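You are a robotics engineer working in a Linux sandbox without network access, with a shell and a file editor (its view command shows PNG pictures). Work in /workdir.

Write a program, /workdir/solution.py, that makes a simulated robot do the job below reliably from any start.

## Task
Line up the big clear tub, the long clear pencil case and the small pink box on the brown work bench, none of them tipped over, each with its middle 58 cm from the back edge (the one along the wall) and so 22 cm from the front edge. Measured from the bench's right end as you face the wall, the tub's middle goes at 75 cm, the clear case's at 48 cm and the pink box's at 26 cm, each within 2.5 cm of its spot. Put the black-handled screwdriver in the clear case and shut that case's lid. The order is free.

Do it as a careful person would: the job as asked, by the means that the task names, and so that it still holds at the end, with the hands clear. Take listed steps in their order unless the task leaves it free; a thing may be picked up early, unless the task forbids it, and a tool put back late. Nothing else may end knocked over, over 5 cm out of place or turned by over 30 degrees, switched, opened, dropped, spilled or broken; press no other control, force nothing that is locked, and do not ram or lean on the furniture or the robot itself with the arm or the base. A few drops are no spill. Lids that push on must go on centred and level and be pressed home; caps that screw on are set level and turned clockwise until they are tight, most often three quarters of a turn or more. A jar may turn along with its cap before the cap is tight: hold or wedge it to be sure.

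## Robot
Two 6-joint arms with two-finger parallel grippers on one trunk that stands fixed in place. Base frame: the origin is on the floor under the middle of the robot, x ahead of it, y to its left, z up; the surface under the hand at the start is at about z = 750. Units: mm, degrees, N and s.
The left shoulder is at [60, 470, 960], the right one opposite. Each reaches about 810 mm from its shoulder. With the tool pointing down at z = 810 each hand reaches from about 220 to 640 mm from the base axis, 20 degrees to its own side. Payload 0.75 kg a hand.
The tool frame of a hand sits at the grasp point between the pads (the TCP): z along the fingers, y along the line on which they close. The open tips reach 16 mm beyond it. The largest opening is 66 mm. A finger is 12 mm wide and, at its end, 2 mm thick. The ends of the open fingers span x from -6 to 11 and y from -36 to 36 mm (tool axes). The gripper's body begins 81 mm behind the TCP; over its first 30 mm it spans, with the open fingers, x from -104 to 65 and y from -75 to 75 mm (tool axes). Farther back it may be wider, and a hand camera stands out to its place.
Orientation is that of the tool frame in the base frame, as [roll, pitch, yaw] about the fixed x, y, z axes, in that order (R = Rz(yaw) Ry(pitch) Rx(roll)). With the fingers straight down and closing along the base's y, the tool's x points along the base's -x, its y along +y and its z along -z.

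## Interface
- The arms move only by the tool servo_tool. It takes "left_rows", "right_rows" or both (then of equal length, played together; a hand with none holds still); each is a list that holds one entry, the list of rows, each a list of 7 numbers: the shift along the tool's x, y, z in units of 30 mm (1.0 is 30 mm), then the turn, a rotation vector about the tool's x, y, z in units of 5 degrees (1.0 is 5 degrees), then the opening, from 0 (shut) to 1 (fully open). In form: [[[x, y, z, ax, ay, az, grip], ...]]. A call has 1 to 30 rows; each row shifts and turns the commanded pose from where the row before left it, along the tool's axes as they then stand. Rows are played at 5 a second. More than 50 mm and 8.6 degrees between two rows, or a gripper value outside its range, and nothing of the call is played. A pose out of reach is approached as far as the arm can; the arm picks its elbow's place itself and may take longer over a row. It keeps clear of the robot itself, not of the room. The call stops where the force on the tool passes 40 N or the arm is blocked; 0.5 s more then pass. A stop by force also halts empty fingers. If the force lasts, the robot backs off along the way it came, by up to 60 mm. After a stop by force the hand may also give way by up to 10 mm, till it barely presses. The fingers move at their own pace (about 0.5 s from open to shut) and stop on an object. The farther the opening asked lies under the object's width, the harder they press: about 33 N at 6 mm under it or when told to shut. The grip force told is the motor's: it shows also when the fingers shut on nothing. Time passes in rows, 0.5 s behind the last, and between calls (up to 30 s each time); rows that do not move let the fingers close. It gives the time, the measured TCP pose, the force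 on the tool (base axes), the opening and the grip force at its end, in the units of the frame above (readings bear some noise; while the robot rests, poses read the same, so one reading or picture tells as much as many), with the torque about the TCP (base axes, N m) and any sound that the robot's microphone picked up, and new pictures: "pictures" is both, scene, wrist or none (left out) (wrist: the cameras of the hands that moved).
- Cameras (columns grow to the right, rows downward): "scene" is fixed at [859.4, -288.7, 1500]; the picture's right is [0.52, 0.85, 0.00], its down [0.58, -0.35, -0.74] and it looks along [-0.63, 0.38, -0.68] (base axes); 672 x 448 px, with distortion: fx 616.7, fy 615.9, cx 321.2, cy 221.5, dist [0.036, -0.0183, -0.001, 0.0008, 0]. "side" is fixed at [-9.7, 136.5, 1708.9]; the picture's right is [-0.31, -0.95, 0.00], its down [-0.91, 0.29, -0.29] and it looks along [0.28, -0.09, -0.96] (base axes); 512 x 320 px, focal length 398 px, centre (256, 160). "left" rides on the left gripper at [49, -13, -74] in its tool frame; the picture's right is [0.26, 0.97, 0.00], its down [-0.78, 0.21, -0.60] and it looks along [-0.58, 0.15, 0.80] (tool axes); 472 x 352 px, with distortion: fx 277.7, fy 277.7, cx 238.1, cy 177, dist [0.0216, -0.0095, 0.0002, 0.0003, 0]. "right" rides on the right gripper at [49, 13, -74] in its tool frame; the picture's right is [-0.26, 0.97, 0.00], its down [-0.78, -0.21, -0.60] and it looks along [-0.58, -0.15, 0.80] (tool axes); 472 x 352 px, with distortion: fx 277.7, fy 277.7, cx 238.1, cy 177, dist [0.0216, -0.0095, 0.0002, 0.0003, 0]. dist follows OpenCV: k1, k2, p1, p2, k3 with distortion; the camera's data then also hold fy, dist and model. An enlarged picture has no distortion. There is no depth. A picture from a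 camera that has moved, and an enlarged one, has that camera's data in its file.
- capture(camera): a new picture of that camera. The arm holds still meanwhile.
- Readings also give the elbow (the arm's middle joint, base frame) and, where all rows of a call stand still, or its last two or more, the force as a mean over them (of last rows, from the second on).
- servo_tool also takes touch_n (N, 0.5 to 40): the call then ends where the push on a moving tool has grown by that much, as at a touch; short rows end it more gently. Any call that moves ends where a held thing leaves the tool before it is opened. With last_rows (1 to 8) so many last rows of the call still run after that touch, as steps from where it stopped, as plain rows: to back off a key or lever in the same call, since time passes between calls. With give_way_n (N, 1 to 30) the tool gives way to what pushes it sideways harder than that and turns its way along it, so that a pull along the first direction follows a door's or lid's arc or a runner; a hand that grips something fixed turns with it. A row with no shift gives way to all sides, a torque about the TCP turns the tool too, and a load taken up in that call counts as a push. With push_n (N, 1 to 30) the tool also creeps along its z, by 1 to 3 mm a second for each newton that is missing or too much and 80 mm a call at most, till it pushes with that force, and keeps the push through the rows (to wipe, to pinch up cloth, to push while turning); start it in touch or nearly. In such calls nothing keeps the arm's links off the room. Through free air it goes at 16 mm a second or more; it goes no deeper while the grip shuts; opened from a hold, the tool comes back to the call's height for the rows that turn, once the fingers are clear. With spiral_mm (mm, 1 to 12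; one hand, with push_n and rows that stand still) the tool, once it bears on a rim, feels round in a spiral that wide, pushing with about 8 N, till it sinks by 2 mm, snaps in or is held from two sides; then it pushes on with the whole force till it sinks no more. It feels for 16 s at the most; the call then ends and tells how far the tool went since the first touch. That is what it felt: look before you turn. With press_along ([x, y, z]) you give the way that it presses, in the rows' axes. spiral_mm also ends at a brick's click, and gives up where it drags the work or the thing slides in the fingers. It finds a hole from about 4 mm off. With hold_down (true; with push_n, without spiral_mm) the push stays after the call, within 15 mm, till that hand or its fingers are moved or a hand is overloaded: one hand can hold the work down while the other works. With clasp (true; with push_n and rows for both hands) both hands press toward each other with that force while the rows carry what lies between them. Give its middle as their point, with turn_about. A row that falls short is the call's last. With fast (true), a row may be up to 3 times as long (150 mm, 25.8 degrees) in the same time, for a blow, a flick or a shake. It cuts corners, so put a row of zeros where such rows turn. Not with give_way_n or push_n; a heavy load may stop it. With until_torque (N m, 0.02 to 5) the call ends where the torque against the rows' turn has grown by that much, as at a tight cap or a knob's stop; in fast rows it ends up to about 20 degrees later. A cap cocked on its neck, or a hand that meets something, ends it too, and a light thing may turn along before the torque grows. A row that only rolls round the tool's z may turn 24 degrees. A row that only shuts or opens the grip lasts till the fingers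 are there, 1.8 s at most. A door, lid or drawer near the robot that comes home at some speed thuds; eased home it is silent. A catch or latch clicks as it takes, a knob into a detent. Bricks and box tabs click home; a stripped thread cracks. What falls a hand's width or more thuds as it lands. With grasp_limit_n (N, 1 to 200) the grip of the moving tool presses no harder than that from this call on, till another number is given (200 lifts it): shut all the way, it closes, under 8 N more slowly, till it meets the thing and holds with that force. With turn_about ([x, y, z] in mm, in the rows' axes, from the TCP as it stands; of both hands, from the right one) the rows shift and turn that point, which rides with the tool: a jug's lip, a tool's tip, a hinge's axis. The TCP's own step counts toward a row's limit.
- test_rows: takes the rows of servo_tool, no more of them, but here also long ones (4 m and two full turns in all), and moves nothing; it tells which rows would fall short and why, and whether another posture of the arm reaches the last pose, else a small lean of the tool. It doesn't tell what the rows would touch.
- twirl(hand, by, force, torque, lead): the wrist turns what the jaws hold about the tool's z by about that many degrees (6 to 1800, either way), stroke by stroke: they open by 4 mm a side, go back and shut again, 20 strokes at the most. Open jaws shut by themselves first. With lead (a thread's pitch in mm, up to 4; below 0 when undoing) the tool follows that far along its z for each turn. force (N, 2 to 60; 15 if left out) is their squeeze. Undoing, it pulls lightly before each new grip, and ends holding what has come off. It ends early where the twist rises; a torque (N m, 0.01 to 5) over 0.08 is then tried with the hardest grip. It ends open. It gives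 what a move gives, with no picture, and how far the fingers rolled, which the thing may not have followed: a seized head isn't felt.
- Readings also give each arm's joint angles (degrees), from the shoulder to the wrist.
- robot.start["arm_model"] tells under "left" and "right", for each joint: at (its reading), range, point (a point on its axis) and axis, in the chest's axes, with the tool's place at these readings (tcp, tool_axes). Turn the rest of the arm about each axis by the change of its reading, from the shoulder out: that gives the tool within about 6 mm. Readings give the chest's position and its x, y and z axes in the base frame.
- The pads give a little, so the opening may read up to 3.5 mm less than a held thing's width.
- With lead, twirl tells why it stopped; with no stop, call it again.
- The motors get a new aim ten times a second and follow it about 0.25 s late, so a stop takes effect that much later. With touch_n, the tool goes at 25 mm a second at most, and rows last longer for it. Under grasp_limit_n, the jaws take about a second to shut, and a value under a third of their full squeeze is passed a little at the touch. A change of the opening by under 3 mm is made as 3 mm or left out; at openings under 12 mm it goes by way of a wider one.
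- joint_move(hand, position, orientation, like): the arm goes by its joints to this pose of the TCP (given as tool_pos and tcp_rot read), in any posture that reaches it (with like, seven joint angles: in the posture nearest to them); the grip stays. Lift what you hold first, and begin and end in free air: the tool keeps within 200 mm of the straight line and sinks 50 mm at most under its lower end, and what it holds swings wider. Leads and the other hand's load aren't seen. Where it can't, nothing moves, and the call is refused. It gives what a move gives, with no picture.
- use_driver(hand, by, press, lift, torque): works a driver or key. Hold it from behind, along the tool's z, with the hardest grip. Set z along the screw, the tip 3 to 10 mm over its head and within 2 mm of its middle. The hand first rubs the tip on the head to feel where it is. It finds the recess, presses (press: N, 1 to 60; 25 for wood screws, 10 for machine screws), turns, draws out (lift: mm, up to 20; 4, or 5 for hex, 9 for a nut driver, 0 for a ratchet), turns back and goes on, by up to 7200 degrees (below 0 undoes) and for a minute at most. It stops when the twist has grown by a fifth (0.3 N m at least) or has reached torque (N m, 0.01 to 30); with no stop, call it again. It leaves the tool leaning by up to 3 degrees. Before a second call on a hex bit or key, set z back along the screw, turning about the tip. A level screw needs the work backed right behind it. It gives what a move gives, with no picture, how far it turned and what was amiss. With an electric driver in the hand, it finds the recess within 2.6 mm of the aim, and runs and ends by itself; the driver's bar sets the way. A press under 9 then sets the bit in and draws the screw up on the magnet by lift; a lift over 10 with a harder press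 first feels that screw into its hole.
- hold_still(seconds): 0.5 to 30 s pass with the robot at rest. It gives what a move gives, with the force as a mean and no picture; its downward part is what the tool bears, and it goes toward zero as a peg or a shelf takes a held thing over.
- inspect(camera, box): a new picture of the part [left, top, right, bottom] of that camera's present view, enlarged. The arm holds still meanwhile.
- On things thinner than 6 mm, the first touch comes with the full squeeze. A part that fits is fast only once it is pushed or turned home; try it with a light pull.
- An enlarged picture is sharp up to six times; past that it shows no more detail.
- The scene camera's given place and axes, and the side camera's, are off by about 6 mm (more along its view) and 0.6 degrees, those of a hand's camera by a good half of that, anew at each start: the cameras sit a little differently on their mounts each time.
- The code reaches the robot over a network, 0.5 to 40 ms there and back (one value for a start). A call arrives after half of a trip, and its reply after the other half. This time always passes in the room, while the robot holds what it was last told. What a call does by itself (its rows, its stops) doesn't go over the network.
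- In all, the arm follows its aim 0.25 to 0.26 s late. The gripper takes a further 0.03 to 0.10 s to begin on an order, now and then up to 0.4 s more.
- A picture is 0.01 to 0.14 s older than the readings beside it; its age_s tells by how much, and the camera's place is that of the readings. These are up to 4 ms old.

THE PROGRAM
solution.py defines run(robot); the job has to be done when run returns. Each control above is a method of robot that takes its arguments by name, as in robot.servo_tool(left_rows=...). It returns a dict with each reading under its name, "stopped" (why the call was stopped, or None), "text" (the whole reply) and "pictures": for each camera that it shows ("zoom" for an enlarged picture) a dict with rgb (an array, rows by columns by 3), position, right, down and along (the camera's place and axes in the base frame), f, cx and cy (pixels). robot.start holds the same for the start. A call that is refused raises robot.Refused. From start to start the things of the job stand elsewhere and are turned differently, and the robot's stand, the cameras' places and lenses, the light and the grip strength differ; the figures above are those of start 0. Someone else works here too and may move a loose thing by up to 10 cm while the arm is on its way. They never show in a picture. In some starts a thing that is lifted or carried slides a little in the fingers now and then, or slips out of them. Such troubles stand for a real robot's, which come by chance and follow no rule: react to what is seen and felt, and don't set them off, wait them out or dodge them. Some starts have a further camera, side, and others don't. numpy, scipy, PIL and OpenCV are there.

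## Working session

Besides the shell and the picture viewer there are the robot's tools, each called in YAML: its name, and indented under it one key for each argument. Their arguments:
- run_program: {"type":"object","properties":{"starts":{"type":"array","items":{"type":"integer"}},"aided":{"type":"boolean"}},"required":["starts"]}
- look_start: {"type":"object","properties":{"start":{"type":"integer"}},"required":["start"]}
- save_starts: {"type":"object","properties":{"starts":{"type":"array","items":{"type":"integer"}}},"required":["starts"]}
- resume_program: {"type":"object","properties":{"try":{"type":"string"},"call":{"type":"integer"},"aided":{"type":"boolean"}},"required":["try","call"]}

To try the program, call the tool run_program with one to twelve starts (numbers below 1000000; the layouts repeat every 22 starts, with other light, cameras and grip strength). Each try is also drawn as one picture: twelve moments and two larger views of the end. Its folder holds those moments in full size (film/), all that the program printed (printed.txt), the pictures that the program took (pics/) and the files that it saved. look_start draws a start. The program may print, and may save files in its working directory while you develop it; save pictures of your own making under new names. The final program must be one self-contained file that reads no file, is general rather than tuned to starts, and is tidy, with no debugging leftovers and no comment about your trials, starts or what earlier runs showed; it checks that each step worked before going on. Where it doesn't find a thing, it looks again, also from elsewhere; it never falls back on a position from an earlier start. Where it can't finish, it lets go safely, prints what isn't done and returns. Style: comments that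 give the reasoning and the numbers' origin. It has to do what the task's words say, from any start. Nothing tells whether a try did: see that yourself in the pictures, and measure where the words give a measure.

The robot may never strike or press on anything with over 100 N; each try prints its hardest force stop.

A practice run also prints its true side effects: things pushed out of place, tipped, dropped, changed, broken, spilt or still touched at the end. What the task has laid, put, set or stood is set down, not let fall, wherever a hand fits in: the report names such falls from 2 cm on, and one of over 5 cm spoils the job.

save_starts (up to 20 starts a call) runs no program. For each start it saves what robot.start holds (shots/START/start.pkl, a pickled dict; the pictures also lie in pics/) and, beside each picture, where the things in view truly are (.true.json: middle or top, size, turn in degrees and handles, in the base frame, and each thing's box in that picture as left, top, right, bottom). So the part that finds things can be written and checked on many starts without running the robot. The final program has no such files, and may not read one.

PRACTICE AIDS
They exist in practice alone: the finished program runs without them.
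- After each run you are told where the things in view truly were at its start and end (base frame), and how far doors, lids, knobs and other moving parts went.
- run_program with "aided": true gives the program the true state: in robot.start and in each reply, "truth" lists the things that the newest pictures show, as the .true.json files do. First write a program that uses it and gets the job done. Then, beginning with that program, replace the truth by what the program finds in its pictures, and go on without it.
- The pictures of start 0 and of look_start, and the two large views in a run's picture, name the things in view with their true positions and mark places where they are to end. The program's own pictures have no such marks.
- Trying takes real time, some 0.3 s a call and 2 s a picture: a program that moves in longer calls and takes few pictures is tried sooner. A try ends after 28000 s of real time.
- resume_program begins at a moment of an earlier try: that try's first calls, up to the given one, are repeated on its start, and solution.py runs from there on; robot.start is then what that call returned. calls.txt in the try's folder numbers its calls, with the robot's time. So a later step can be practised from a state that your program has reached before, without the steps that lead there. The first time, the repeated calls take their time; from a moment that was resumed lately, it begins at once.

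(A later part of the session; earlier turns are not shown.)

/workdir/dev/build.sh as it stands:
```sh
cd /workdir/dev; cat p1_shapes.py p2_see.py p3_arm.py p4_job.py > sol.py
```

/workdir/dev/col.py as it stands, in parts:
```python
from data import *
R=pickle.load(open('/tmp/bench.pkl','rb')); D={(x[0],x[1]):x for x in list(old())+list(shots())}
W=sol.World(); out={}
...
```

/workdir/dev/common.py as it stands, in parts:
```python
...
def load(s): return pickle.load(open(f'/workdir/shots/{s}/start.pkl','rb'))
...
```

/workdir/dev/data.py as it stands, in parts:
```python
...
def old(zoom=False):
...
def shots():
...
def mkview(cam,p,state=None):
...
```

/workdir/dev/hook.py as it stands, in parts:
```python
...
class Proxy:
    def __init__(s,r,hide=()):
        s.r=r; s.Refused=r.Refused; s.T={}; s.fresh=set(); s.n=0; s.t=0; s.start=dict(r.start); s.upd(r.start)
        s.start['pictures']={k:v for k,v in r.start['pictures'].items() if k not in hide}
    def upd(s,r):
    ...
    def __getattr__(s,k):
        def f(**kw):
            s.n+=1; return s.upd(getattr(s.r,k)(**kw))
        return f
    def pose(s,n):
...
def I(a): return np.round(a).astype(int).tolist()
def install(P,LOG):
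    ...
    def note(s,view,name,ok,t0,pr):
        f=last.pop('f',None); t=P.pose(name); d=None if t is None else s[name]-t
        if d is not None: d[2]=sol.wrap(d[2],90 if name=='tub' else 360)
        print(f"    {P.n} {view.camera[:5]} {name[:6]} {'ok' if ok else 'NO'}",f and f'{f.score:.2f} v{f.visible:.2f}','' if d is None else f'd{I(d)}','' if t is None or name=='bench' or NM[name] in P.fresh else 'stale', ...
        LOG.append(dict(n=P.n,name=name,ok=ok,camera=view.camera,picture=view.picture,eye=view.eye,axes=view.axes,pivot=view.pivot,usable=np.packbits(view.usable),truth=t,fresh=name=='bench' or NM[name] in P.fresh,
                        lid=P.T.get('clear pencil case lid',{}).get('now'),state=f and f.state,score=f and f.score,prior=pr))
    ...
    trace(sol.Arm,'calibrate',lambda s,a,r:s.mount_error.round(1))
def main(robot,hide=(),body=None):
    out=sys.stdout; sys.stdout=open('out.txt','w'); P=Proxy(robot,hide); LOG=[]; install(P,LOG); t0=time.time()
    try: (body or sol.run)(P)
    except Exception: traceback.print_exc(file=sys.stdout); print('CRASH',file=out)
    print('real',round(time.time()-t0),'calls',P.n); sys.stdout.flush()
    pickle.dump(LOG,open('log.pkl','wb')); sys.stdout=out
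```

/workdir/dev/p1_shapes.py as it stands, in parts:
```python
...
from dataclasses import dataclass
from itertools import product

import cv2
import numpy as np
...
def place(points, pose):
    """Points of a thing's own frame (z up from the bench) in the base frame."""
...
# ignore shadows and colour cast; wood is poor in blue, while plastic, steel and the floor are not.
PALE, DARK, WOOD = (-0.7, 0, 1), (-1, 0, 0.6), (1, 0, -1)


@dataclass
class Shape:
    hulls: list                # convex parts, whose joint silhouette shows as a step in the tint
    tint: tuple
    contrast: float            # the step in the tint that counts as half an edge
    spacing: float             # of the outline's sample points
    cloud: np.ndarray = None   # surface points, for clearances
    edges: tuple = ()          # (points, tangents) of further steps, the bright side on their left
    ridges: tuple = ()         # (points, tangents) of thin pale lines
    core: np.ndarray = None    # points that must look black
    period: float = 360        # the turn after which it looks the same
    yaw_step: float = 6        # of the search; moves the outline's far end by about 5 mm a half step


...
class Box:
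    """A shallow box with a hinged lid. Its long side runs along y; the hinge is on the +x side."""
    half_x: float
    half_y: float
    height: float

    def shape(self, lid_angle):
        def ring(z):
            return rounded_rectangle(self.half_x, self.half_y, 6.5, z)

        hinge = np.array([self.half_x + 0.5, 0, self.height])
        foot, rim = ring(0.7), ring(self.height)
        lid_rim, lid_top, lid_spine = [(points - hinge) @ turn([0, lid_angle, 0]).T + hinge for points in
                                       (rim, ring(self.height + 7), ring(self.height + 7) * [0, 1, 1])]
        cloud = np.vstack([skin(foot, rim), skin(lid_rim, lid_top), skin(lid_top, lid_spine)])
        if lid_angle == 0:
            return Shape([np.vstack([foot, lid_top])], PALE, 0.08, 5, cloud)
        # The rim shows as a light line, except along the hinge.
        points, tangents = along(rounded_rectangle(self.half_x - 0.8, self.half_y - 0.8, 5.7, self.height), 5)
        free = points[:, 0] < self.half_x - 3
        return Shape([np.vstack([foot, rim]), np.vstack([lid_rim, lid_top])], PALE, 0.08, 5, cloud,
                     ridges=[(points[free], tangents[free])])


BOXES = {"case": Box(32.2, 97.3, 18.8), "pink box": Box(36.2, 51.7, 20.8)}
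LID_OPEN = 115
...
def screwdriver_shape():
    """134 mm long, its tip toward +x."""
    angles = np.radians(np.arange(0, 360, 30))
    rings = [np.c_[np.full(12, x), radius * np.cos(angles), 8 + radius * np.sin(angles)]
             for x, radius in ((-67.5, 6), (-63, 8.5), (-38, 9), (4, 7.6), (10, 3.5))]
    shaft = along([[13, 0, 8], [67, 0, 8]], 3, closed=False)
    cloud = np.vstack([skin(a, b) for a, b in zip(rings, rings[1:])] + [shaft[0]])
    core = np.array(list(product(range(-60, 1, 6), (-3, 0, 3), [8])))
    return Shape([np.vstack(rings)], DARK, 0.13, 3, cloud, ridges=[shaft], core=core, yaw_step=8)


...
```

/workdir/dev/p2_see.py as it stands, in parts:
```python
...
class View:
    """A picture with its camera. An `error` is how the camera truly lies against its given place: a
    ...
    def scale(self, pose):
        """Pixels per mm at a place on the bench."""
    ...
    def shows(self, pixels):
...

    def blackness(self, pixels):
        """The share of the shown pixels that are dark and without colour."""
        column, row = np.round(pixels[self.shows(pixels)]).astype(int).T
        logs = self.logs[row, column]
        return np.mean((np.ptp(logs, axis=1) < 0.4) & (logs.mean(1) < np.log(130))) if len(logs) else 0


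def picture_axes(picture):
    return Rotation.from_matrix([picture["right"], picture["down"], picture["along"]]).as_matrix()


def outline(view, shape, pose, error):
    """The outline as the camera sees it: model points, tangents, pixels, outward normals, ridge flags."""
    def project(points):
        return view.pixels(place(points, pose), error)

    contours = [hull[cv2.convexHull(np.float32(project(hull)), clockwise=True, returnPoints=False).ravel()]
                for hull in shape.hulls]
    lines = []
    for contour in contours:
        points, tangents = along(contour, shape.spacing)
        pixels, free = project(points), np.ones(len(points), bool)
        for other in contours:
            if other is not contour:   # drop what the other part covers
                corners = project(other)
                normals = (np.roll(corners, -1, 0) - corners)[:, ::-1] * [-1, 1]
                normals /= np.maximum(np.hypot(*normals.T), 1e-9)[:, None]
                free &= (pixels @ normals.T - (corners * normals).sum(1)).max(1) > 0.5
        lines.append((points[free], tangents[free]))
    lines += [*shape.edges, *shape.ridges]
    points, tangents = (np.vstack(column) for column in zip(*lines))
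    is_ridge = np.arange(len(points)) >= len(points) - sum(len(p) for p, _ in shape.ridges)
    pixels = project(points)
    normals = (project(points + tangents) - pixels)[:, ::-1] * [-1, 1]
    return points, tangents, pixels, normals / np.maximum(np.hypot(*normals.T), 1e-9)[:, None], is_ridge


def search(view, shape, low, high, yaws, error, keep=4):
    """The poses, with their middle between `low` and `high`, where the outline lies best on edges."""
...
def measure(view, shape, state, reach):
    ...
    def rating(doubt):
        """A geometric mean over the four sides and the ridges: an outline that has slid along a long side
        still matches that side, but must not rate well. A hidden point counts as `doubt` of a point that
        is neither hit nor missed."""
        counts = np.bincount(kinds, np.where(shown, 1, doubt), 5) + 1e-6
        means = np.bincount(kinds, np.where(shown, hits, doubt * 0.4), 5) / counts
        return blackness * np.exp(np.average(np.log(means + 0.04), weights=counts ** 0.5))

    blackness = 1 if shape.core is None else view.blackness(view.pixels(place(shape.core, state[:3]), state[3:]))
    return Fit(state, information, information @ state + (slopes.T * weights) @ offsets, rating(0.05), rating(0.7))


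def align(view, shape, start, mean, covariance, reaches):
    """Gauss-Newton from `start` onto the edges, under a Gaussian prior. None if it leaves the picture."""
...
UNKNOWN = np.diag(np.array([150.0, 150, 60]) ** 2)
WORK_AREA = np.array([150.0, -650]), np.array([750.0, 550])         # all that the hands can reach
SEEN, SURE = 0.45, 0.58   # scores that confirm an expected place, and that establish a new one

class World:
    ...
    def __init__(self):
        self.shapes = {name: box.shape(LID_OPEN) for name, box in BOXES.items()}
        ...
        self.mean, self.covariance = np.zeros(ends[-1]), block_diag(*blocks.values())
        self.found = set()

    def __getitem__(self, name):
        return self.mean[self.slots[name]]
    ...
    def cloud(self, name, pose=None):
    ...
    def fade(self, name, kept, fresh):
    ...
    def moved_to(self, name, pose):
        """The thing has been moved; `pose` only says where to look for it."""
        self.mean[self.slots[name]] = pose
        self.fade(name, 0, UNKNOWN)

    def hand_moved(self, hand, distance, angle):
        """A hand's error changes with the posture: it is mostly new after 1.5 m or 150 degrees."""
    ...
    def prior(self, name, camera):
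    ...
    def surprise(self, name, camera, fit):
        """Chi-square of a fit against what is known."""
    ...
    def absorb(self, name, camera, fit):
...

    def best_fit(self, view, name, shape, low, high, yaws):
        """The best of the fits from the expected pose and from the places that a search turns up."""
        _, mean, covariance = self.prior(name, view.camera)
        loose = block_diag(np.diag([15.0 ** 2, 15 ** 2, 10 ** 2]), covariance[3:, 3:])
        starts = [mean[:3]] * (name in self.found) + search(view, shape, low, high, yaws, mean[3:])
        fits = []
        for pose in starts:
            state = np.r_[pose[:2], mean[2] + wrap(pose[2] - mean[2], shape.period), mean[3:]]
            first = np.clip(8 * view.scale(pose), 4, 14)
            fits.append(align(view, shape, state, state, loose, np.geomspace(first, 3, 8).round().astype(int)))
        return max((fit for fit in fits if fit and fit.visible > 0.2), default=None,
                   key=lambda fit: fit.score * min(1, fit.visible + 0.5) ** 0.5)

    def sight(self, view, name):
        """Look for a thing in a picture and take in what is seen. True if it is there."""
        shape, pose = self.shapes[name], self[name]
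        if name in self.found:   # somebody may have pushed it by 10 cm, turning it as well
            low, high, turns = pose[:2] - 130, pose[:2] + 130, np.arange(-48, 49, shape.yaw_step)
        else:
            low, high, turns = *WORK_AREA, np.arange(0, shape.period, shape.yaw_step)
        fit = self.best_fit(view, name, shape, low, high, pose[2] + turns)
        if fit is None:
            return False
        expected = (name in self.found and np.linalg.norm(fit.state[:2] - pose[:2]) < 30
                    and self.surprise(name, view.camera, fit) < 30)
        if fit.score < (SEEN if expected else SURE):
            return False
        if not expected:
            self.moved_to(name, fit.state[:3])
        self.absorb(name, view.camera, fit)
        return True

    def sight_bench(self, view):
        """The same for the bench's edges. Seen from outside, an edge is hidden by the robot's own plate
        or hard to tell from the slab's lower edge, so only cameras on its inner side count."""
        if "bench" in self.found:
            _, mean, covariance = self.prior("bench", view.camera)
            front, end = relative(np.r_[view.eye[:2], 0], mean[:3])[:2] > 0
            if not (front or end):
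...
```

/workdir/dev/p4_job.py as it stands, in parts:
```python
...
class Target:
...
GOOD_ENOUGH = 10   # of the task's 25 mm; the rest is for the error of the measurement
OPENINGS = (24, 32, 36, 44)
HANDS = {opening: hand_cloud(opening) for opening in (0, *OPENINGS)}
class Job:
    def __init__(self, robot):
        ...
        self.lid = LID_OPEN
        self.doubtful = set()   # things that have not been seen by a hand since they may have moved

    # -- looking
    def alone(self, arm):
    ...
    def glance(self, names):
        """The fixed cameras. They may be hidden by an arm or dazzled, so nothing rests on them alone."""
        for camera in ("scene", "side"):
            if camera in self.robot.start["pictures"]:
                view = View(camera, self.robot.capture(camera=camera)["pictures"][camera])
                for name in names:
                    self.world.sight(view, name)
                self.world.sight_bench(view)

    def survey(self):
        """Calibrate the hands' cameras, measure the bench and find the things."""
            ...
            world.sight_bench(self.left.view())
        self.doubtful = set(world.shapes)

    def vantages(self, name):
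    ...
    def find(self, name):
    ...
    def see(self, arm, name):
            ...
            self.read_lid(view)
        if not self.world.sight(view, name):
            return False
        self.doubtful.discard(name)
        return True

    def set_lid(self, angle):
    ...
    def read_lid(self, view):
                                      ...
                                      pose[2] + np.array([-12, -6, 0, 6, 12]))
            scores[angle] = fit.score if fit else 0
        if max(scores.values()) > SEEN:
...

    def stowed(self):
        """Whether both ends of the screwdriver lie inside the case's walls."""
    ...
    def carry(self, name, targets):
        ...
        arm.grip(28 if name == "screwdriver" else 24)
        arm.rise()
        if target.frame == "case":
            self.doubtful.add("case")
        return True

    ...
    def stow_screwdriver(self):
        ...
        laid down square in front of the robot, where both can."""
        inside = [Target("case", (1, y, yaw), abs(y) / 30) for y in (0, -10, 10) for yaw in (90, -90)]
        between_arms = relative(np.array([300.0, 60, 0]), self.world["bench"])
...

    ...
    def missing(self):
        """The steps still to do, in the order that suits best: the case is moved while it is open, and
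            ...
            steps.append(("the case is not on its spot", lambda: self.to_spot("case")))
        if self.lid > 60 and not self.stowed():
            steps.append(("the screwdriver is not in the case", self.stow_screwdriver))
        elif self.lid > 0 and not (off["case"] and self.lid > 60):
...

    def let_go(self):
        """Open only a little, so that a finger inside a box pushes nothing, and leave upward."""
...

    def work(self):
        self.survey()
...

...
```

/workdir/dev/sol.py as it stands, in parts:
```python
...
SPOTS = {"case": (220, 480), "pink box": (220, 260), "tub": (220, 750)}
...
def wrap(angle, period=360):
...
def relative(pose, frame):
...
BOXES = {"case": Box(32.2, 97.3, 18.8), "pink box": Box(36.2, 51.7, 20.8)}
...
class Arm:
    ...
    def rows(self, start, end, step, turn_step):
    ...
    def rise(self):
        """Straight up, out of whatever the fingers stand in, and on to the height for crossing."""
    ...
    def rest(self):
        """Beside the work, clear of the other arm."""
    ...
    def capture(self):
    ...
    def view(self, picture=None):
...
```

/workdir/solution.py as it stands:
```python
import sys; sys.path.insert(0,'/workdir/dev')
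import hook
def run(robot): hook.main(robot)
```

View /tmp/a.png

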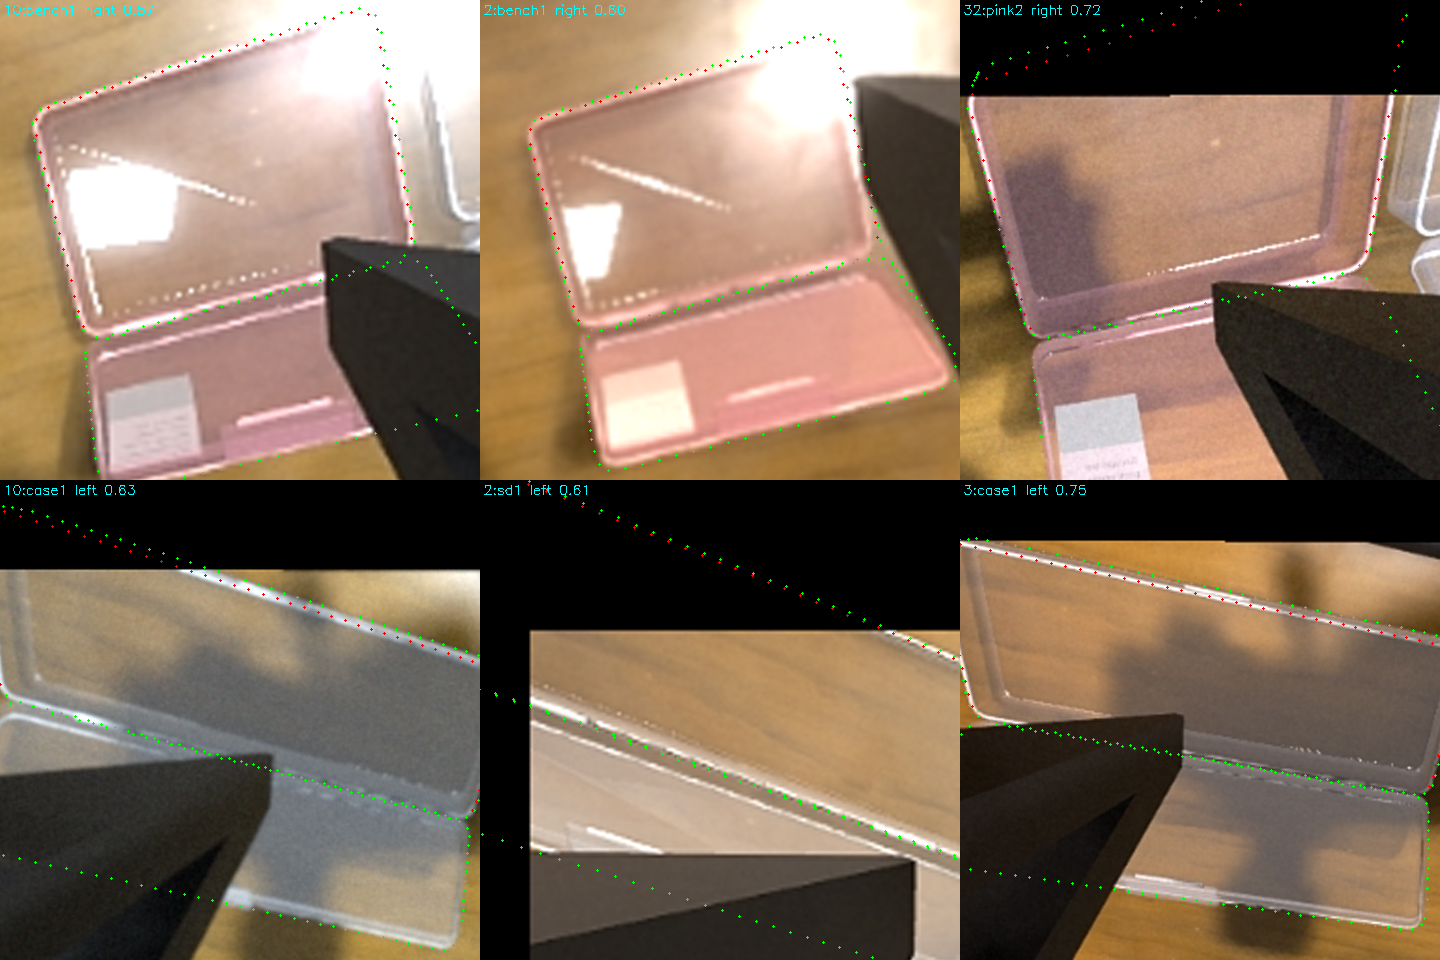

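```bash
cd /workdir && python - <<'E'
p='dev/p1_shapes.py'; s=open(p).read()
s=s.replace('''PALE, DARK, WOOD = (-0.7, 0, 1), (-1, 0, 0.6), (1, 0, -1)
''','''PALE, DARK, WOOD = (-0.7, 0, 1), (-1, 0, 0.6), (1, 0, -1)


# How well the pixels on a thing (log colours) suit it, from 0 to 1.
def looks_black(logs):
    return np.mean((np.ptp(logs, axis=1) < 0.4) & (logs.mean(1) < np.log(130)))


def looks_pink(logs):
    """Magenta against green measures 0.03 to 0.11 on the pink box and under 0.02 on the clear case."""
    return np.clip(np.median(logs @ [0.5, -1, 0.5]) / 0.03, 0.3, 1)


def looks_clear(logs):
    return np.clip((0.055 - np.median(logs @ [0.5, -1, 0.5])) / 0.03, 0.3, 1)
''')
s=s.replace('''    core: np.ndarray = None    # points that must look black
''','''    core: np.ndarray = None    # points whose colour is judged,
    looks: Callable = None     # and the judge
''')
s=s.replace('from itertools import product\n','from itertools import product\nfrom typing import Callable\n')
s=s.replace('ridges=[shaft], core=core, yaw_step=8)','ridges=[shaft], core=core, looks=looks_black, yaw_step=8)')
s=s.replace('''    height: float

''','''    height: float
    looks: Callable

''')
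s=s.replace('''            return Shape([np.vstack([foot, lid_top])], PALE, 0.08, 5, cloud)''','''            return Shape([np.vstack([foot, lid_top])], PALE, 0.08, 5, cloud, core=cloud[::5], looks=self.looks)''')
s=s.replace('''                     ridges=[(points[free], tangents[free])])''','''                     ridges=[(points[free], tangents[free])], core=cloud[::5], looks=self.looks)''')
s=s.replace('''Box(32.2, 97.3, 18.8), "pink box": Box(36.2, 51.7, 20.8)}''','''Box(32.2, 97.3, 18.8, looks_clear), "pink box": Box(36.2, 51.7, 20.8, looks_pink)}''')
open(p,'w').write(s)
p='dev/p2_see.py'; s=open(p).read()
a=s.index('    def blackness('); b=s.index('def picture_axes')
s=s[:a]+'''    def colour_match(self, shape, state):
        if shape.looks is None:
            return 1
        pixels = self.pixels(place(shape.core, state[:3]), state[3:])
        column, row = np.round(pixels[self.shows(pixels)]).astype(int).T
        return shape.looks(self.logs[row, column]) if len(row) else 0


'''+s[b:]
s=s.replace('''    blackness = 1 if shape.core is None else view.blackness(view.pixels(place(shape.core, state[:3]), state[3:]))
''','''    colour = view.colour_match(shape, state)
''').replace('return blackness * np.exp','return colour * np.exp')
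s=s.replace('''            if other is not contour:   # drop what the other part covers''','''            if other is not contour:   # drop what the other part covers, or all but touches''')
s=s.replace('''.max(1) > 0.5
''','''.max(1) > 2 * view.scale(pose)
''')
open(p,'w').write(s)
E
sh dev/build.sh; cd dev; OMP_NUM_THREADS=1 OPENBLAS_NUM_THREADS=1 python score.py "case,pink box,tub" | sed 's/np.float64//g'
```

```text
case scene 31 ev [0.41 0.72 0.81 0.83 0.86] score [0.41 0.72 0.81 0.83 0.86] bad [0.41 0.52 0.59 0.62 0.64]
case side 31 ev [0.42 0.43 0.44 0.51 0.79] score [0.39 0.41 0.42 0.51 0.79] bad [0.47 0.52 0.56 0.56 0.64]
case left 17 ev [0.57 0.65 0.67 0.68 0.73] score [0.42 0.61 0.71 0.79 0.83] bad [0.25 0.37 0.41 0.46 0.57]
 beaten: [('16:park', 'side', (0.48), (0.47), (1.0), [280, -561, 270]), ('17:bench1', 'right', (0.47), 0, (0.2), [2, -86, 0]), ('2:bench1', 'right', (0.46), 0, (0.2), [7, -82, 1])]
pink box scene 31 ev [0.   0.   0.   0.66 0.77] score [0.   0.   0.   0.66 0.77] bad [0.17 0.3  0.56 0.71 0.79]
pink box side 31 ev [0.15 0.38 0.53 0.64 0.79] score [0.15 0.38 0.53 0.64 0.79] bad [0.19 0.44 0.59 0.62 0.66]
pink box left 49 ev [0.51 0.54 0.54 0.57 0.62] score [0.   0.51 0.55 0.6  0.66] bad [0.   0.14 0.34 0.41 0.49]
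 beaten: [('4:park', 'scene', (0.79), 0, (1.0), [-10, 34, -1]), ('s4', 'scene', (0.78), 0, (1.0), [-10, 33, -1])]
tub scene 31 ev [0.53 0.7  0.74 0.78 0.8 ] score [0.52 0.77 0.78 0.8  0.81] bad [0.43 0.46 0.48 0.49 0.52]
tub side 31 ev [0.45 0.63 0.67 0.81 0.88] score [0.45 0.66 0.74 0.83 0.88] bad [0.48 0.5  0.58 0.59 0.61]
tub left 20 ev [0.56 0.58 0.68 0.71 0.74] score [0.5  0.65 0.7  0.76 0.84] bad [0.   0.4  0.46 0.5  0.55]
 beaten: [('4:case1', 'left', (0.46), 0, (0.2), [-15, -19, -23]), ('9:sd2', 'left', (0.55), 0, (0.2), [12, -11, -15]), ('s0', 'side', (0.48), (0.45), (1.0), [-218, -896, 128])]
```

```bash
cd /workdir/dev && cat > tint.py <<'E'
from data import *
from scipy.linalg import block_diag
import dataclasses
R=pickle.load(open('/tmp/bench.pkl','rb')); D={(x[0],x[1]):x for x in list(old())+list(shots())}
n='pink box'
L=[x for x in R if x['name']==n and x['gs'] is not None and x['vis']>.4]
V=[mkview(*[D[x['id'],x['cam']][i] for i in (1,2,4)]) for x in L]
def ev(sh,tag):
    o={}
    for x,v in zip(L,V):
        w=x['cam'] in('left','right'); cov=block_diag(np.diag([15.**2,15**2,10**2]),np.diag((sol.HAND_ERROR if w else sol.FIXED_ERROR)**2))
        f=sol.align(v,sh,x['gs'],np.r_[x['gs'][:3],np.zeros(6)],cov,(4,3,3)); o.setdefault('w' if w else x['cam'],[]).append(f.score)
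    print(tag,{k:np.percentile(a,[10,50]).round(2).tolist() for k,a in o.items()})
b=sol.BOXES[n]
for t in [(-.7,0,1),(0,-.7,1),(.3,-1,1),(-.3,-.4,1),(0,-.5,1)]:
    ev(dataclasses.replace(b.shape(115),tint=t),t)
for k,d in (('half_x',.7),('half_x',-.7),('half_y',.7),('half_y',-.7),('height',1),('height',-1)):
    ev(dataclasses.replace(b,**{k:getattr(b,k)+d}).shape(115),(k,d))
for a in (112,118): ev(b.shape(a),a)
P=sol.PALE
for t in [(-.4,0,1),(0,-.5,1)]:
    sol.PALE=t; ev(dataclasses.replace(b.shape(115),tint=P),('ridge',t))
E
python tint.py
```

```text
(-0.7, 0, 1) {'scene': [0.63, 0.78], 'side': [0.54, 0.8], 'w': [0.56, 0.68]}
(0, -0.7, 1) {'scene': [0.66, 0.79], 'side': [0.55, 0.81], 'w': [0.58, 0.69]}
(0.3, -1, 1) {'scene': [0.68, 0.8], 'side': [0.56, 0.82], 'w': [0.58, 0.7]}
(-0.3, -0.4, 1) {'scene': [0.66, 0.79], 'side': [0.55, 0.81], 'w': [0.57, 0.69]}
(0, -0.5, 1) {'scene': [0.66, 0.8], 'side': [0.57, 0.81], 'w': [0.6, 0.71]}
('half_x', 0.7) {'scene': [0.63, 0.79], 'side': [0.55, 0.81], 'w': [0.56, 0.66]}
('half_x', -0.7) {'scene': [0.62, 0.77], 'side': [0.53, 0.77], 'w': [0.55, 0.67]}
('half_y', 0.7) {'scene': [0.61, 0.78], 'side': [0.54, 0.79], 'w': [0.55, 0.67]}
('half_y', -0.7) {'scene': [0.63, 0.78], 'side': [0.54, 0.8], 'w': [0.56, 0.66]}
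('height', 1) {'scene': [0.63, 0.78], 'side': [0.53, 0.8], 'w': [0.56, 0.67]}
('height', -1) {'scene': [0.64, 0.78], 'side': [0.54, 0.8], 'w': [0.56, 0.68]}
112 {'scene': [0.61, 0.77], 'side': [0.5, 0.74], 'w': [0.56, 0.68]}
118 {'scene': [0.58, 0.76], 'side': [0.55, 0.81], 'w': [0.55, 0.68]}
('ridge', (-0.4, 0, 1)) {'scene': [0.66, 0.8], 'side': [0.55, 0.82], 'w': [0.61, 0.7]}
('ridge', (0, -0.5, 1)) {'scene': [0.64, 0.78], 'side': [0.54, 0.81], 'w': [0.59, 0.69]}
```

```bash
cd /workdir && python - <<'E'
p='dev/p2_see.py'; s=open(p).read()
a=s.index('    def best_fit('); b=s.index('    def sight_bench(')
s=s[:a]+'''    def best_fit(self, view, name, shape, low, high, yaws):
        """The best of the fits from the expected pose and from the places that a search turns up."""
        _, mean, covariance = self.prior(name, view.camera)
        loose = block_diag(np.diag([15.0 ** 2, 15 ** 2, 10 ** 2]), covariance[3:, 3:])
        starts = [mean[:3]] * (name in self.found) + search(view, shape, low, high, yaws, mean[3:])
        fits = []
        for pose in starts:
            state = np.r_[pose[:2], mean[2] + wrap(pose[2] - mean[2], shape.period), mean[3:]]
            first = np.clip(8 * view.scale(pose), 4, 14)
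            fit = align(view, shape, state, state, loose, np.geomspace(first, 3, 8).round().astype(int))
            # The dark gap in front of the bench looks like a handle.
            if fit and (name == "bench" or relative(fit.state[:3], self["bench"])[0] > 5):
                fits.append(fit)
        return max(fits, default=None, key=lambda fit: fit.evidence)

    def sight(self, view, name):
        """Look for a thing in a picture and take in what is seen. True if it is there."""
        shape, pose = self.shapes[name], self[name]
        low, high, turns = *WORK_AREA, np.arange(0, shape.period, shape.yaw_step)
        if name in self.found:   # somebody may have pushed it by 10 cm, turning it as well
            low, high = pose[:2] - 130, pose[:2] + 130
            if name in BOXES and name not in self.doubtful:
                turns = np.arange(-48, 49, shape.yaw_step)
        fit = self.best_fit(view, name, shape, low, high, pose[2] + turns)
        if fit is None:
            return False
        expected = (name in self.found and np.linalg.norm(fit.state[:2] - pose[:2]) < 30
                    and abs(fit.state[2] - pose[2]) < 30 and self.surprise(name, view.camera, fit) < 30)
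        if not (expected and fit.score > SEEN):
            if fit.evidence < SURE:
                return False
            self.moved_to(name, fit.state[:3])
        self.absorb(name, view.camera, fit)
        if view.camera in ("left", "right"):
            self.doubtful.discard(name)
        return True

'''+s[b:]
s=s.replace('''        self.found = set()
''','''        self.found = set()
        self.doubtful = set(self.shapes)   # not seen by a hand since they may have moved
''')
s=s.replace('''        self.fade(name, 0, UNKNOWN)
''','''        self.fade(name, 0, UNKNOWN)
        self.doubtful.add(name)
''')
s=s.replace('SEEN, SURE = 0.45, 0.58 ','SEEN, SURE = 0.47, 0.56 ')
open(p,'w').write(s)

p='dev/p4_job.py'; s=open(p).read()
s=s.replace('''        self.doubtful = set()   # things that have not been seen by a hand since they may have moved
''','''        self.packed = False     # the screwdriver was seen in the case when the lid was pushed
        self.surveyed = False
''')
s=s.replace('''        """The fixed cameras. They may be hidden by an arm or dazzled, so nothing rests on them alone."""
        for camera in ("scene", "side"):
            if camera in self.robot.start["pictures"]:
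                view = View(camera, self.robot.capture(camera=camera)["pictures"][camera])
                for name in names:
                    self.world.sight(view, name)
                self.world.sight_bench(view)
''','''        """The fixed cameras. They may be hidden by an arm or dazzled, so what they miss goes to a hand."""
        missed = set(names)
        for camera in ("scene", "side"):
            if camera in self.robot.start["pictures"]:
                view = View(camera, self.robot.capture(camera=camera)["pictures"][camera])
                self.world.sight_bench(view)
                missed -= {name for name in names if self.world.sight(view, name)}
        self.world.doubtful |= missed
''')
s=s.replace('''        self.doubtful = set(world.shapes)
''','''        self.surveyed = True
''')
s=s.replace('''        if not self.world.sight(view, name):
            return False
        self.doubtful.discard(name)
        return True
''','''        return self.world.sight(view, name)
''')
s=s.replace('''            scores[angle] = fit.score if fit else 0''','''            scores[angle] = fit.evidence if fit else 0''')
s=s.replace('self.doubtful','self.world.doubtful').replace('''                self.world.doubtful.add("screwdriver")
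''','')
s=s.replace('''        if self.lid > 60 and not self.stowed():
            steps.append(("the screwdriver is not in the case", self.stow_screwdriver))''','''        if not (self.stowed() or self.packed and self.lid <= 60):
            steps.append(("the screwdriver is not in the case", self.stow_screwdriver))''')
s=s.replace('''        inside = [Target("case"''','''        if self.lid < 100:
            return False
        inside = [Target("case"''')
s=s.replace('''        self.world.doubtful.add("case")
        if self.lid > 60:
            self.alone(holder)''','''        self.packed = True
        if self.lid > 60:
            self.alone(holder)''')
a=s.index('    def work(self):')
s=s[:a]+'''    def next_step(self):
        """Look at what is in doubt, then do the first missing step that can be done. False at the end."""
        if not self.surveyed:
            self.survey()
        for name in self.unseen():
            self.find(name)
        if not self.missing():
            for arm in self.arms:
                arm.rest()
            self.glance(SPOTS)
            for name in self.unseen():
                self.find(name)
        return any(step() for _, step in self.missing())

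    def unseen(self):
        hidden = ["screwdriver"] * (self.packed and self.lid <= 60)
        return [name for name in self.world.shapes if name in self.world.doubtful and name not in hidden]


def run(robot):
    job = Job(robot)
    troubles = 0
    for _ in range(MOST_STEPS):
        try:
            if not job.next_step():
                break
        except (StepFailed, robot.Refused) as trouble:
            print("Trouble:", trouble)
            job.let_go()
            troubles += 1
            if troubles == MOST_TROUBLES:
                break
    job.let_go(and_rest=True)
    if job.unseen():
        print("Not done, or not known to be; not found:", ", ".join(job.unseen()))
    else:
        print("Not done: " + "; ".join(what for what, _ in job.missing()) if job.missing() else "Done.")
'''
s=s.replace('''    def let_go(self):''','''    def let_go(self, and_rest=False):''').replace('''                arm.rise()
            except (StepFailed, self.robot.Refused) as trouble:
                print(trouble)''','''                arm.rest() if and_rest else arm.rise()
            except (StepFailed, self.robot.Refused) as trouble:
                print("Trouble:", trouble)''')
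s=s.replace('''OPENINGS = (24, 32, 36, 44)''','''MOST_STEPS, MOST_TROUBLES = 35, 14
OPENINGS = (24, 32, 36, 44)''')
open(p,'w').write(s)
p='dev/hook.py'; s=open(p).read()
s=s.replace("v{f.visible:.2f}","e{f.evidence:.2f}")
open(p,'w').write(s)
E
sh dev/build.sh; python -c "
import sys; sys.path.insert(0,'dev'); import sol"
```

```text
(no output)
```

run_program:
  starts: [7]
  aided: true

```text
start 7: the program ran to its end; ended at 472 s after 383 calls; force stops 15, the hardest at 56 N; side effects: none; picture: runs/013_start7/film.png
truly, at the start (base frame, mm): clear pencil case middle [328.0, -19.0, 760.0], turned -90.0 degrees; work bench top [630.0, 210.0, 750.0], turned -90.0 degrees; screwdriver middle [292.0, 285.0, 758.0], turned 68.0 degrees; clear pencil case top [328.0, -19.0, 752.0], turned -90.0 degrees; clear pencil case lid middle [380.0, -19.0, 799.0], turned to 115.0 degrees (shut 0.0, open 115.0); storage tub middle [557.0, 340.0, 802.0], turned -1.0 degrees; pink box middle [335.0, -313.0, 761.0], turned -90.0 degrees; pink box lid middle [393.0, -313.0, 805.0], turned to 115.0 degrees (shut 0.0, open 115.0); plush flower middle [642.0, -49.0, 768.0]; artificial plant middle [633.0, 84.0, 781.0], turned -129.0 degrees; striped plush pig middle [734.0, -51.0, 776.0]; drive stick middle [762.0, -104.0, 787.0], turned to -0.0 degrees (shut 0.0, open 25.0); radio car middle [790.0, -247.0, 777.0], turned 72.0 degrees
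truly, at the end (base frame, mm): clear pencil case middle [450.0, 29.0, 760.0], turned -90.0 degrees; work bench top [630.0, 210.0, 750.0], turned -90.0 degrees; screwdriver middle [301.0, 281.0, 758.0], turned 66.0 degrees; clear pencil case top [451.0, 29.0, 752.0], turned -90.0 degrees; clear pencil case lid middle [503.0, 29.0, 799.0], turned to 114.9 degrees (shut 0.0, open 115.0); storage tub middle [557.0, 340.0, 802.0], turned -1.0 degrees; pink box middle [335.0, -313.0, 761.0], turned -90.0 degrees; pink box lid middle [393.0, -313.0, 805.0], turned to 115.0 degrees (shut 0.0, open 115.0)
truly, parts that move: clear pencil case lid turns from 0 (shut) to 115 (open) degrees: 115 at the start, 114.9 to 115 on the way, 114.9 at the end; pink box lid turns from 0 (shut) to 115 (open) degrees: 115 at the start, 115 to 115 on the way, 115 at the end; drive stick turns from 0 (shut) to 25 (open) degrees: -0 at the start, -0 to -0 on the way, -0 at the end; rear wheels turns from 0 (shut) to 360 (open) degrees: 0 at the start, 0 to 0 on the way, 0 at the end
```

```bash
cd /workdir && head -60 runs/013_start7/out.txt; grep -n "" runs/013_start7/calls.txt | sed -n 75,100p | cut -c1-220
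```

```text
5 t=4 calibrate [-0.1 -0.  -0.1 -0.5  2.3 -0.9] 
10 t=9 calibrate [ 0.  -0.1  0.  -3.5 -1.8  4.5] 
    13 right bench ok 0.68 e0.58 d[-7, 4, -2]  
    16 right bench ok 0.72 e0.55 d[-7, 3, -3]  
    18 scene bench ok 0.71 e0.60 d[-5, 1, -1]  
    18 scene case ok 0.86 e0.86 d[5, -1, -1]  
    18 scene pink b ok 0.86 e0.83 d[3, 1, -1]  
    18 scene tub ok 0.92 e0.92 d[14, -4, 0]  
    18 scene screwd ok 0.78 e0.78 d[13, 4, 0]  
    19 side bench ok 0.75 e0.75 d[-2, -2, 0]  
    19 side case ok 0.89 e0.89 d[1, -4, 0]  
    19 side pink b ok 0.81 e0.81 d[0, -3, 0]  
    19 side tub ok 0.95 e0.95 d[4, -5, 0]  
    19 side screwd ok 0.73 e0.73 d[4, -2, 0]  
    21 left bench ok 0.55 e0.47 d[-2, -2, 0]  
    24 left bench ok 0.57 e0.47 d[-2, -2, 0]  
    28 right case ok 0.85 e0.67 d[-1, 0, 0]  
    30 right pink b ok 0.82 e0.82 d[-2, 1, 0]  
    33 left tub ok 0.82 e0.68 d[1, -1, 0]  
    35 left screwd ok 0.83 e0.83 d[1, 1, 0]  
36 t=47 plan ('case', ('left tips[0, 96, 5] h0 t0 o36', 'bench', [220, 480, 0])) 1s
    39 left case ok 0.77 e0.69 d[-2, -1, 0]  
    42 left case ok 0.80 e0.59 d[-2, 0, 0]  
    45 left case ok 0.87 e0.61 d[-2, -1, 0]  
51 t=63 take ('case', 'left tips[0, 96, 5] h0 t0 o36', 'gap', 2.0, 'off', [0, 0, -2], 'Fz', 5) 
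    71 left case ok 0.78 e0.74 d[-2, -1, 0]  
72 t=83 plan ('screwdriver', ('left tips[-20, 0, 4] h180 t20 o44', 'case', [1, 0, 90])) 3s
    75 left screwd ok 0.77 e0.72 d[1, 0, 0]  
    78 left screwd ok 0.73 e0.63 d[1, 0, 0]  
    80 left screwd ok 0.68 e0.61 d[0, 0, 0]  
Trouble: the left arm was stopped: stopped in row 1 (left hand): the force on the tool passed its limit at 40 N (the readings are from after the stop); the commanded pose is now the measured one
    94 left screwd ok 0.84 e0.84 d[-3, 0, 0]  
95 t=112 plan ('screwdriver', ('left tips[-20, 0, 4] h180 t20 o44', 'case', [1, 0, 90])) 1s
    98 left screwd ok 0.81 e0.77 d[-3, 0, 0]  
    100 left screwd ok 0.71 e0.62 d[-3, 0, 0]  
    102 left screwd ok 0.68 e0.61 d[-2, -1, 0]  
Trouble: the left arm was stopped: stopped in row 1 (left hand): the force on the tool passed its limit at 40 N (the readings are from after the stop); the commanded pose is now the measured one
    115 left screwd ok 0.86 e0.86 d[-4, 0, 0]  
116 t=138 plan ('screwdriver', ('left tips[-20, 0, 4] h180 t20 o44', 'case', [1, 0, 90])) 1s
    119 left screwd ok 0.83 e0.80 d[-4, -1, 0]  
    122 left screwd ok 0.68 e0.60 d[-4, -1, 0]  
    124 left screwd ok 0.67 e0.61 d[-4, -1, 0]  
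Trouble: the left arm was stopped: stopped in row 1 (left hand): the force on the tool passed its limit at 56 N (the readings are from after the stop); the commanded pose is now the measured one
Trouble: the left arm was stopped: stopped in row 1 (left hand): the force on the tool passed its limit at 40 N (the readings are from after the stop); the commanded pose is now the measured one
    136 left screwd ok 0.85 e0.85 d[-2, -1, 0]  
137 t=164 plan ('screwdriver', ('left tips[-20, 0, 4] h180 t20 o44', 'case', [1, 0, 90])) 1s
    140 left screwd ok 0.79 e0.76 d[-2, -1, 0]  
    143 left screwd ok 0.72 e0.62 d[-1, -1, 0]  
    146 left screwd ok 0.68 e0.62 d[-1, -1, 0]  
Trouble: the left arm was stopped: stopped in row 1 (left hand): the force on the tool passed its limit at 40 N (the readings are from after the stop); the commanded pose is now the measured one
    162 left screwd ok 0.89 e0.89 d[-5, -1, 0]  
163 t=194 plan ('screwdriver', ('left tips[-20, 0, 4] h180 t20 o44', 'case', [1, 0, 90])) 1s
    166 left screwd ok 0.80 e0.77 d[-5, 0, 0]  
    168 left screwd ok 0.68 e0.60 d[-5, -1, 0]  
    170 left screwd ok 0.68 e0.61 d[-5, -1, 0]  
Trouble: the left arm was stopped: stopped in row 1 (left hand): the force on the tool passed its limit at 55 N (the readings are from after the stop); the commanded pose is now the measured one
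    182 left screwd ok 0.87 e0.87 d[-4, -1, 0]  
183 t=221 plan ('screwdriver', ('left tips[-20, 0, 4] h180 t20 o44', 'case', [1, 0, 90])) 1s
    186 left screwd ok 0.77 e0.73 d[-4, -1, 0]  
    189 left screwd ok 0.70 e0.61 d[-4, -1, 0]  
75:75 90.0 s capture
76:76 92.7 s servo_tool
77:77 93.4 s servo_tool
78:78 93.4 s capture
79:79 95.5 s servo_tool
80:80 95.5 s capture
81:81 97.5 s servo_tool
82:82 98.4 s servo_tool
83:83 99.4 s servo_tool
84:84 100.1 s servo_tool
85:85 100.8 s servo_tool
86:86 101.6 s servo_tool
87:87 102.9 s servo_tool
88:88 103.8 s servo_tool
89:89 104.7 s servo_tool
90:90 105.6 s servo_tool
91:91 106.3 s servo_tool
92:92 107.4 s servo_tool
93:93 111.7 s servo_tool
94:94 111.7 s capture
95:95 113.0 s test_rows
96:96 117.3 s servo_tool
97:97 118.0 s servo_tool
98:98 118.0 s capture
99:99 120.5 s servo_tool
100:100 120.5 s capture
```

```bash
cd /workdir && python - <<'E'
p='dev/hook.py'; s=open(p).read()
s=s.replace('''            s.n+=1; return s.upd(getattr(s.r,k)(**kw))
''','''            s.n+=1; r=s.upd(getattr(s.r,k)(**kw))
            if k=='servo_tool':
                h='left' if 'left_rows' in kw else 'right'; rows=np.array(kw[h+'_rows'][0]); fr=sys._getframe(1); st=[]
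                while fr and len(st)<6:
                    if fr.f_code.co_filename.endswith('sol.py') and fr.f_code.co_name not in('play','move','run','next_step','<lambda>','<genexpr>'): st.append(fr.f_code.co_name)
                    fr=fr.f_back
                print(s.n,h[0],f'{len(rows)}r',I(np.linalg.norm(rows[:,:3].sum(0))*30),'pos',*I(r[h+'_tool_pos']),'rot',*I(r[h+'_tcp_rot']),'F',*I(r[h+'_contact_force']),'gap',r[h+'_finger_gap'],'STOP' if r['stopped'] else '','<'.join(st[:3]),file=s.tr,flush=True)
            return r
''')
s=s.replace("s.r=r; s.Refused","s.tr=open('trace.txt','w'); s.r=r; s.Refused")
s=s.replace("def main(robot,hide=(),body=None):\n","def main(robot,hide=(),body=None,troubles=None):\n    if troubles: sol.MOST_TROUBLES=troubles\n")
open(p,'w').write(s)
E
echo "import sys; sys.path.insert(0,'/workdir/dev')
import hook
def run(robot): hook.main(robot,troubles=1)" > solution.py; ls runs/013_start7/pics | sed -n 20,50p | tr '\n' ' '
```

```text
018_right.png 020_scene.json 020_scene.png 021_side.json 021_side.png 024_left.json 024_left.png 028_left.json 028_left.png 033_right.json 033_right.png 035_right.json 035_right.png 039_left.json 039_left.png 041_left.json 041_left.png 046_left.json 046_left.png 050_left.json 050_left.png 053_left.json 053_left.png 084_left.json 084_left.png 089_left.json 089_left.png 092_left.json 092_left.png 095_left.json 095_left.png 
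```

run_program:
  starts: [7]
  aided: true

```text
start 7: the program ran to its end; ended at 115 s after 96 calls; force stops 1, the hardest at 49 N; side effects: none; picture: runs/014_start7/film.png
truly, at the start (base frame, mm): clear pencil case middle [328.0, -19.0, 760.0], turned -90.0 degrees; work bench top [630.0, 210.0, 750.0], turned -90.0 degrees; screwdriver middle [292.0, 285.0, 758.0], turned 68.0 degrees; clear pencil case top [328.0, -19.0, 752.0], turned -90.0 degrees; clear pencil case lid middle [380.0, -19.0, 799.0], turned to 115.0 degrees (shut 0.0, open 115.0); storage tub middle [557.0, 340.0, 802.0], turned -1.0 degrees; pink box middle [335.0, -313.0, 761.0], turned -90.0 degrees; pink box lid middle [393.0, -313.0, 805.0], turned to 115.0 degrees (shut 0.0, open 115.0); plush flower middle [642.0, -49.0, 768.0]; artificial plant middle [633.0, 84.0, 781.0], turned -129.0 degrees; striped plush pig middle [734.0, -51.0, 776.0]; drive stick middle [762.0, -104.0, 787.0], turned to -0.0 degrees (shut 0.0, open 25.0); radio car middle [790.0, -247.0, 777.0], turned 72.0 degrees
truly, at the end (base frame, mm): clear pencil case middle [449.0, 30.0, 760.0], turned -90.0 degrees; work bench top [630.0, 210.0, 750.0], turned -90.0 degrees; screwdriver middle [295.0, 284.0, 758.0], turned 68.0 degrees; clear pencil case top [450.0, 30.0, 752.0], turned -90.0 degrees; clear pencil case lid middle [502.0, 30.0, 799.0], turned to 115.0 degrees (shut 0.0, open 115.0); storage tub middle [557.0, 340.0, 802.0], turned -1.0 degrees; pink box middle [335.0, -313.0, 761.0], turned -90.0 degrees; pink box lid middle [393.0, -313.0, 805.0], turned to 115.0 degrees (shut 0.0, open 115.0)
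truly, parts that move: clear pencil case lid turns from 0 (shut) to 115 (open) degrees: 115 at the start, 115 to 115 on the way, 115 at the end; pink box lid turns from 0 (shut) to 115 (open) degrees: 115 at the start, 115 to 115 on the way, 115 at the end; drive stick turns from 0 (shut) to 25 (open) degrees: -0 at the start, -0 to -0 on the way, -0 at the end; rear wheels turns from 0 (shut) to 360 (open) degrees: 0 at the start, 0 to 0 on the way, 0 at the end
```

```bash
cd /workdir && sed -n '/^3[7-9] /,$p' runs/014_start7/trace.txt | cut -c1-130
```

```text
38 l 6r 269 pos 302 32 919 rot -180 1 179 F -7 14 -2 gap 66.0  travel<approach<take
39 l 1r 13 pos 309 24 909 rot -180 1 179 F -10 18 -3 gap 66.0  travel<approach<take
41 l 4r 81 pos 330 74 836 rot 179 0 179 F 8 -15 -2 gap 66.0  approach<take<carry
42 l 1r 13 pos 330 74 844 rot 180 0 179 F 10 -17 -2 gap 66.0  approach<take<carry
44 l 2r 25 pos 334 69 838 rot -178 2 179 F 2 -2 6 gap 66.0  approach<take<carry
45 l 1r 21 pos 331 74 818 rot -180 1 180 F 0 1 4 gap 66.0  approach<take<carry
47 l 1r 14 pos 330 75 804 rot 180 0 179 F 0 0 5 gap 36.1  take<carry<to_spot
48 l 2r 12 pos 330 74 792 rot 180 0 179 F -1 -1 5 gap 36.1  glide<take<carry
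49 l 2r 12 pos 330 74 781 rot -180 0 179 F 1 -3 5 gap 36.1  glide<take<carry
50 l 2r 9 pos 330 74 772 rot -180 0 179 F 1 -2 5 gap 36.1  glide<take<carry
51 l 1r 0 pos 331 74 772 rot -180 0 179 F 1 -3 7 gap 2.0  grip<take<carry
52 l 2r 10 pos 329 76 772 rot 180 0 179 F 2 -3 -2 gap 2.0  glide<carry<to_spot
53 l 2r 10 pos 328 79 774 rot 179 -1 179 F -3 3 -7 gap 2.2  glide<carry<to_spot
54 l 2r 11 pos 330 76 779 rot 180 0 179 F 6 -8 -7 gap 2.0  glide<carry<to_spot
55 l 1r 4 pos 332 73 785 rot -179 1 179 F 11 -16 -6 gap 2.0  glide<carry<to_spot
56 l 1r 3 pos 331 74 784 rot -180 1 179 F 11 -14 -7 gap 2.0  glide<carry<to_spot
57 l 3r 33 pos 361 81 796 rot -178 1 180 F -9 12 1 gap 2.0  sweep<carry<to_spot
58 l 4r 38 pos 391 97 784 rot -179 1 179 F -12 13 2 gap 2.0  sweep<carry<to_spot
59 l 3r 33 pos 422 109 784 rot -180 0 179 F -13 12 2 gap 2.0  sweep<carry<to_spot
60 l 3r 33 pos 452 119 782 rot -180 0 179 F -16 14 2 gap 2.0  sweep<carry<to_spot
61 l 1r 3 pos 454 121 782 rot -180 0 179 F -5 2 1 gap 2.0  sweep<carry<to_spot
62 l 2r 9 pos 453 123 776 rot -180 0 179 F 3 -3 4 gap 2.0  glide<carry<to_spot
63 l 1r 4 pos 453 123 775 rot -180 1 179 F 2 -3 5 gap 2.0  glide<carry<to_spot
64 l 1r 2 pos 452 123 773 rot -180 0 179 F 2 -1 4 gap 2.0  glide<carry<to_spot
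65 l 1r 0 pos 453 123 773 rot 180 1 179 F -1 2 1 gap 24.0  grip<carry<to_spot
66 l 2r 12 pos 449 125 773 rot 180 0 179 F -2 2 -2 gap 24.0  glide<rise<carry
67 l 2r 13 pos 450 126 773 rot 179 0 179 F 14 -13 -7 gap 24.0  glide<rise<carry
68 l 2r 13 pos 452 125 783 rot 180 0 179 F 0 -1 -8 gap 24.0  glide<rise<carry
69 l 2r 12 pos 453 123 796 rot -180 1 179 F 5 -5 -7 gap 24.0  glide<rise<carry
70 l 2r 11 pos 453 124 807 rot -180 1 179 F 0 1 -7 gap 24.0  glide<rise<carry
71 l 3r 110 pos 452 124 915 rot -180 1 179 F 1 -1 -8 gap 24.0  rise<carry<to_spot
72 l 5r 91 pos 399 49 933 rot 180 10 155 F 15 -20 2 gap 65.6  travel<find
75 l 14r 273 pos 321 337 923 rot 177 21 66 F 12 -4 -3 gap 65.6  travel<approach<take
76 l 1r 24 pos 315 339 909 rot 178 20 67 F 2 2 7 gap 65.6  travel<approach<take
78 l 5r 103 pos 283 270 838 rot -179 18 67 F -4 4 5 gap 65.6  approach<take<carry
79 l 1r 7 pos 282 266 838 rot -179 18 68 F -4 4 -1 gap 65.6  approach<take<carry
81 l 2r 27 pos 289 262 818 rot 180 18 67 F -3 1 5 gap 65.6  approach<take<carry
82 l 1r 8 pos 287 263 812 rot 180 19 67 F 2 0 6 gap 65.6  approach<take<carry
84 l 1r 14 pos 284 264 797 rot -180 19 67 F 3 -1 7 gap 44.4  take<carry<stow_screwdriver
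85 l 2r 12 pos 283 264 784 rot -179 19 67 F -1 -1 6 gap 44.4  glide<take<carry
86 l 2r 12 pos 283 265 772 rot -179 19 67 F -4 2 6 gap 44.4  glide<take<carry
87 l 1r 6 pos 286 264 768 rot -180 19 67 F -2 5 13 gap 44.0  glide<take<carry
88 l 1r 3 pos 287 264 768 rot 180 19 66 F 6 6 22 gap 42.9  glide<take<carry
89 l 1r 0 pos 281 267 768 rot -179 20 67 F -8 6 13 gap 35.4 STOP grip<take<carry
90 l 1r 0 pos 278 268 768 rot -179 20 67 F -2 3 6 gap 49.5  grip<let_go
91 l 2r 12 pos 279 268 773 rot -179 19 68 F -2 0 -12 gap 51.7  glide<rise<let_go
92 l 2r 12 pos 279 268 784 rot -179 19 67 F 0 2 -11 gap 51.7  glide<rise<let_go
93 l 2r 12 pos 278 267 796 rot -179 20 67 F 1 -2 -11 gap 51.7  glide<rise<let_go
94 l 1r 4 pos 279 267 801 rot -179 20 67 F 5 -5 -10 gap 51.7  glide<rise<let_go
95 l 3r 109 pos 276 267 910 rot -178 20 67 F 3 -1 -10 gap 51.7  rise<let_go
96 l 20r 204 pos 302 464 1022 rot 180 2 178 F -10 -1 -7 gap 65.8  travel<rest<let_go
```

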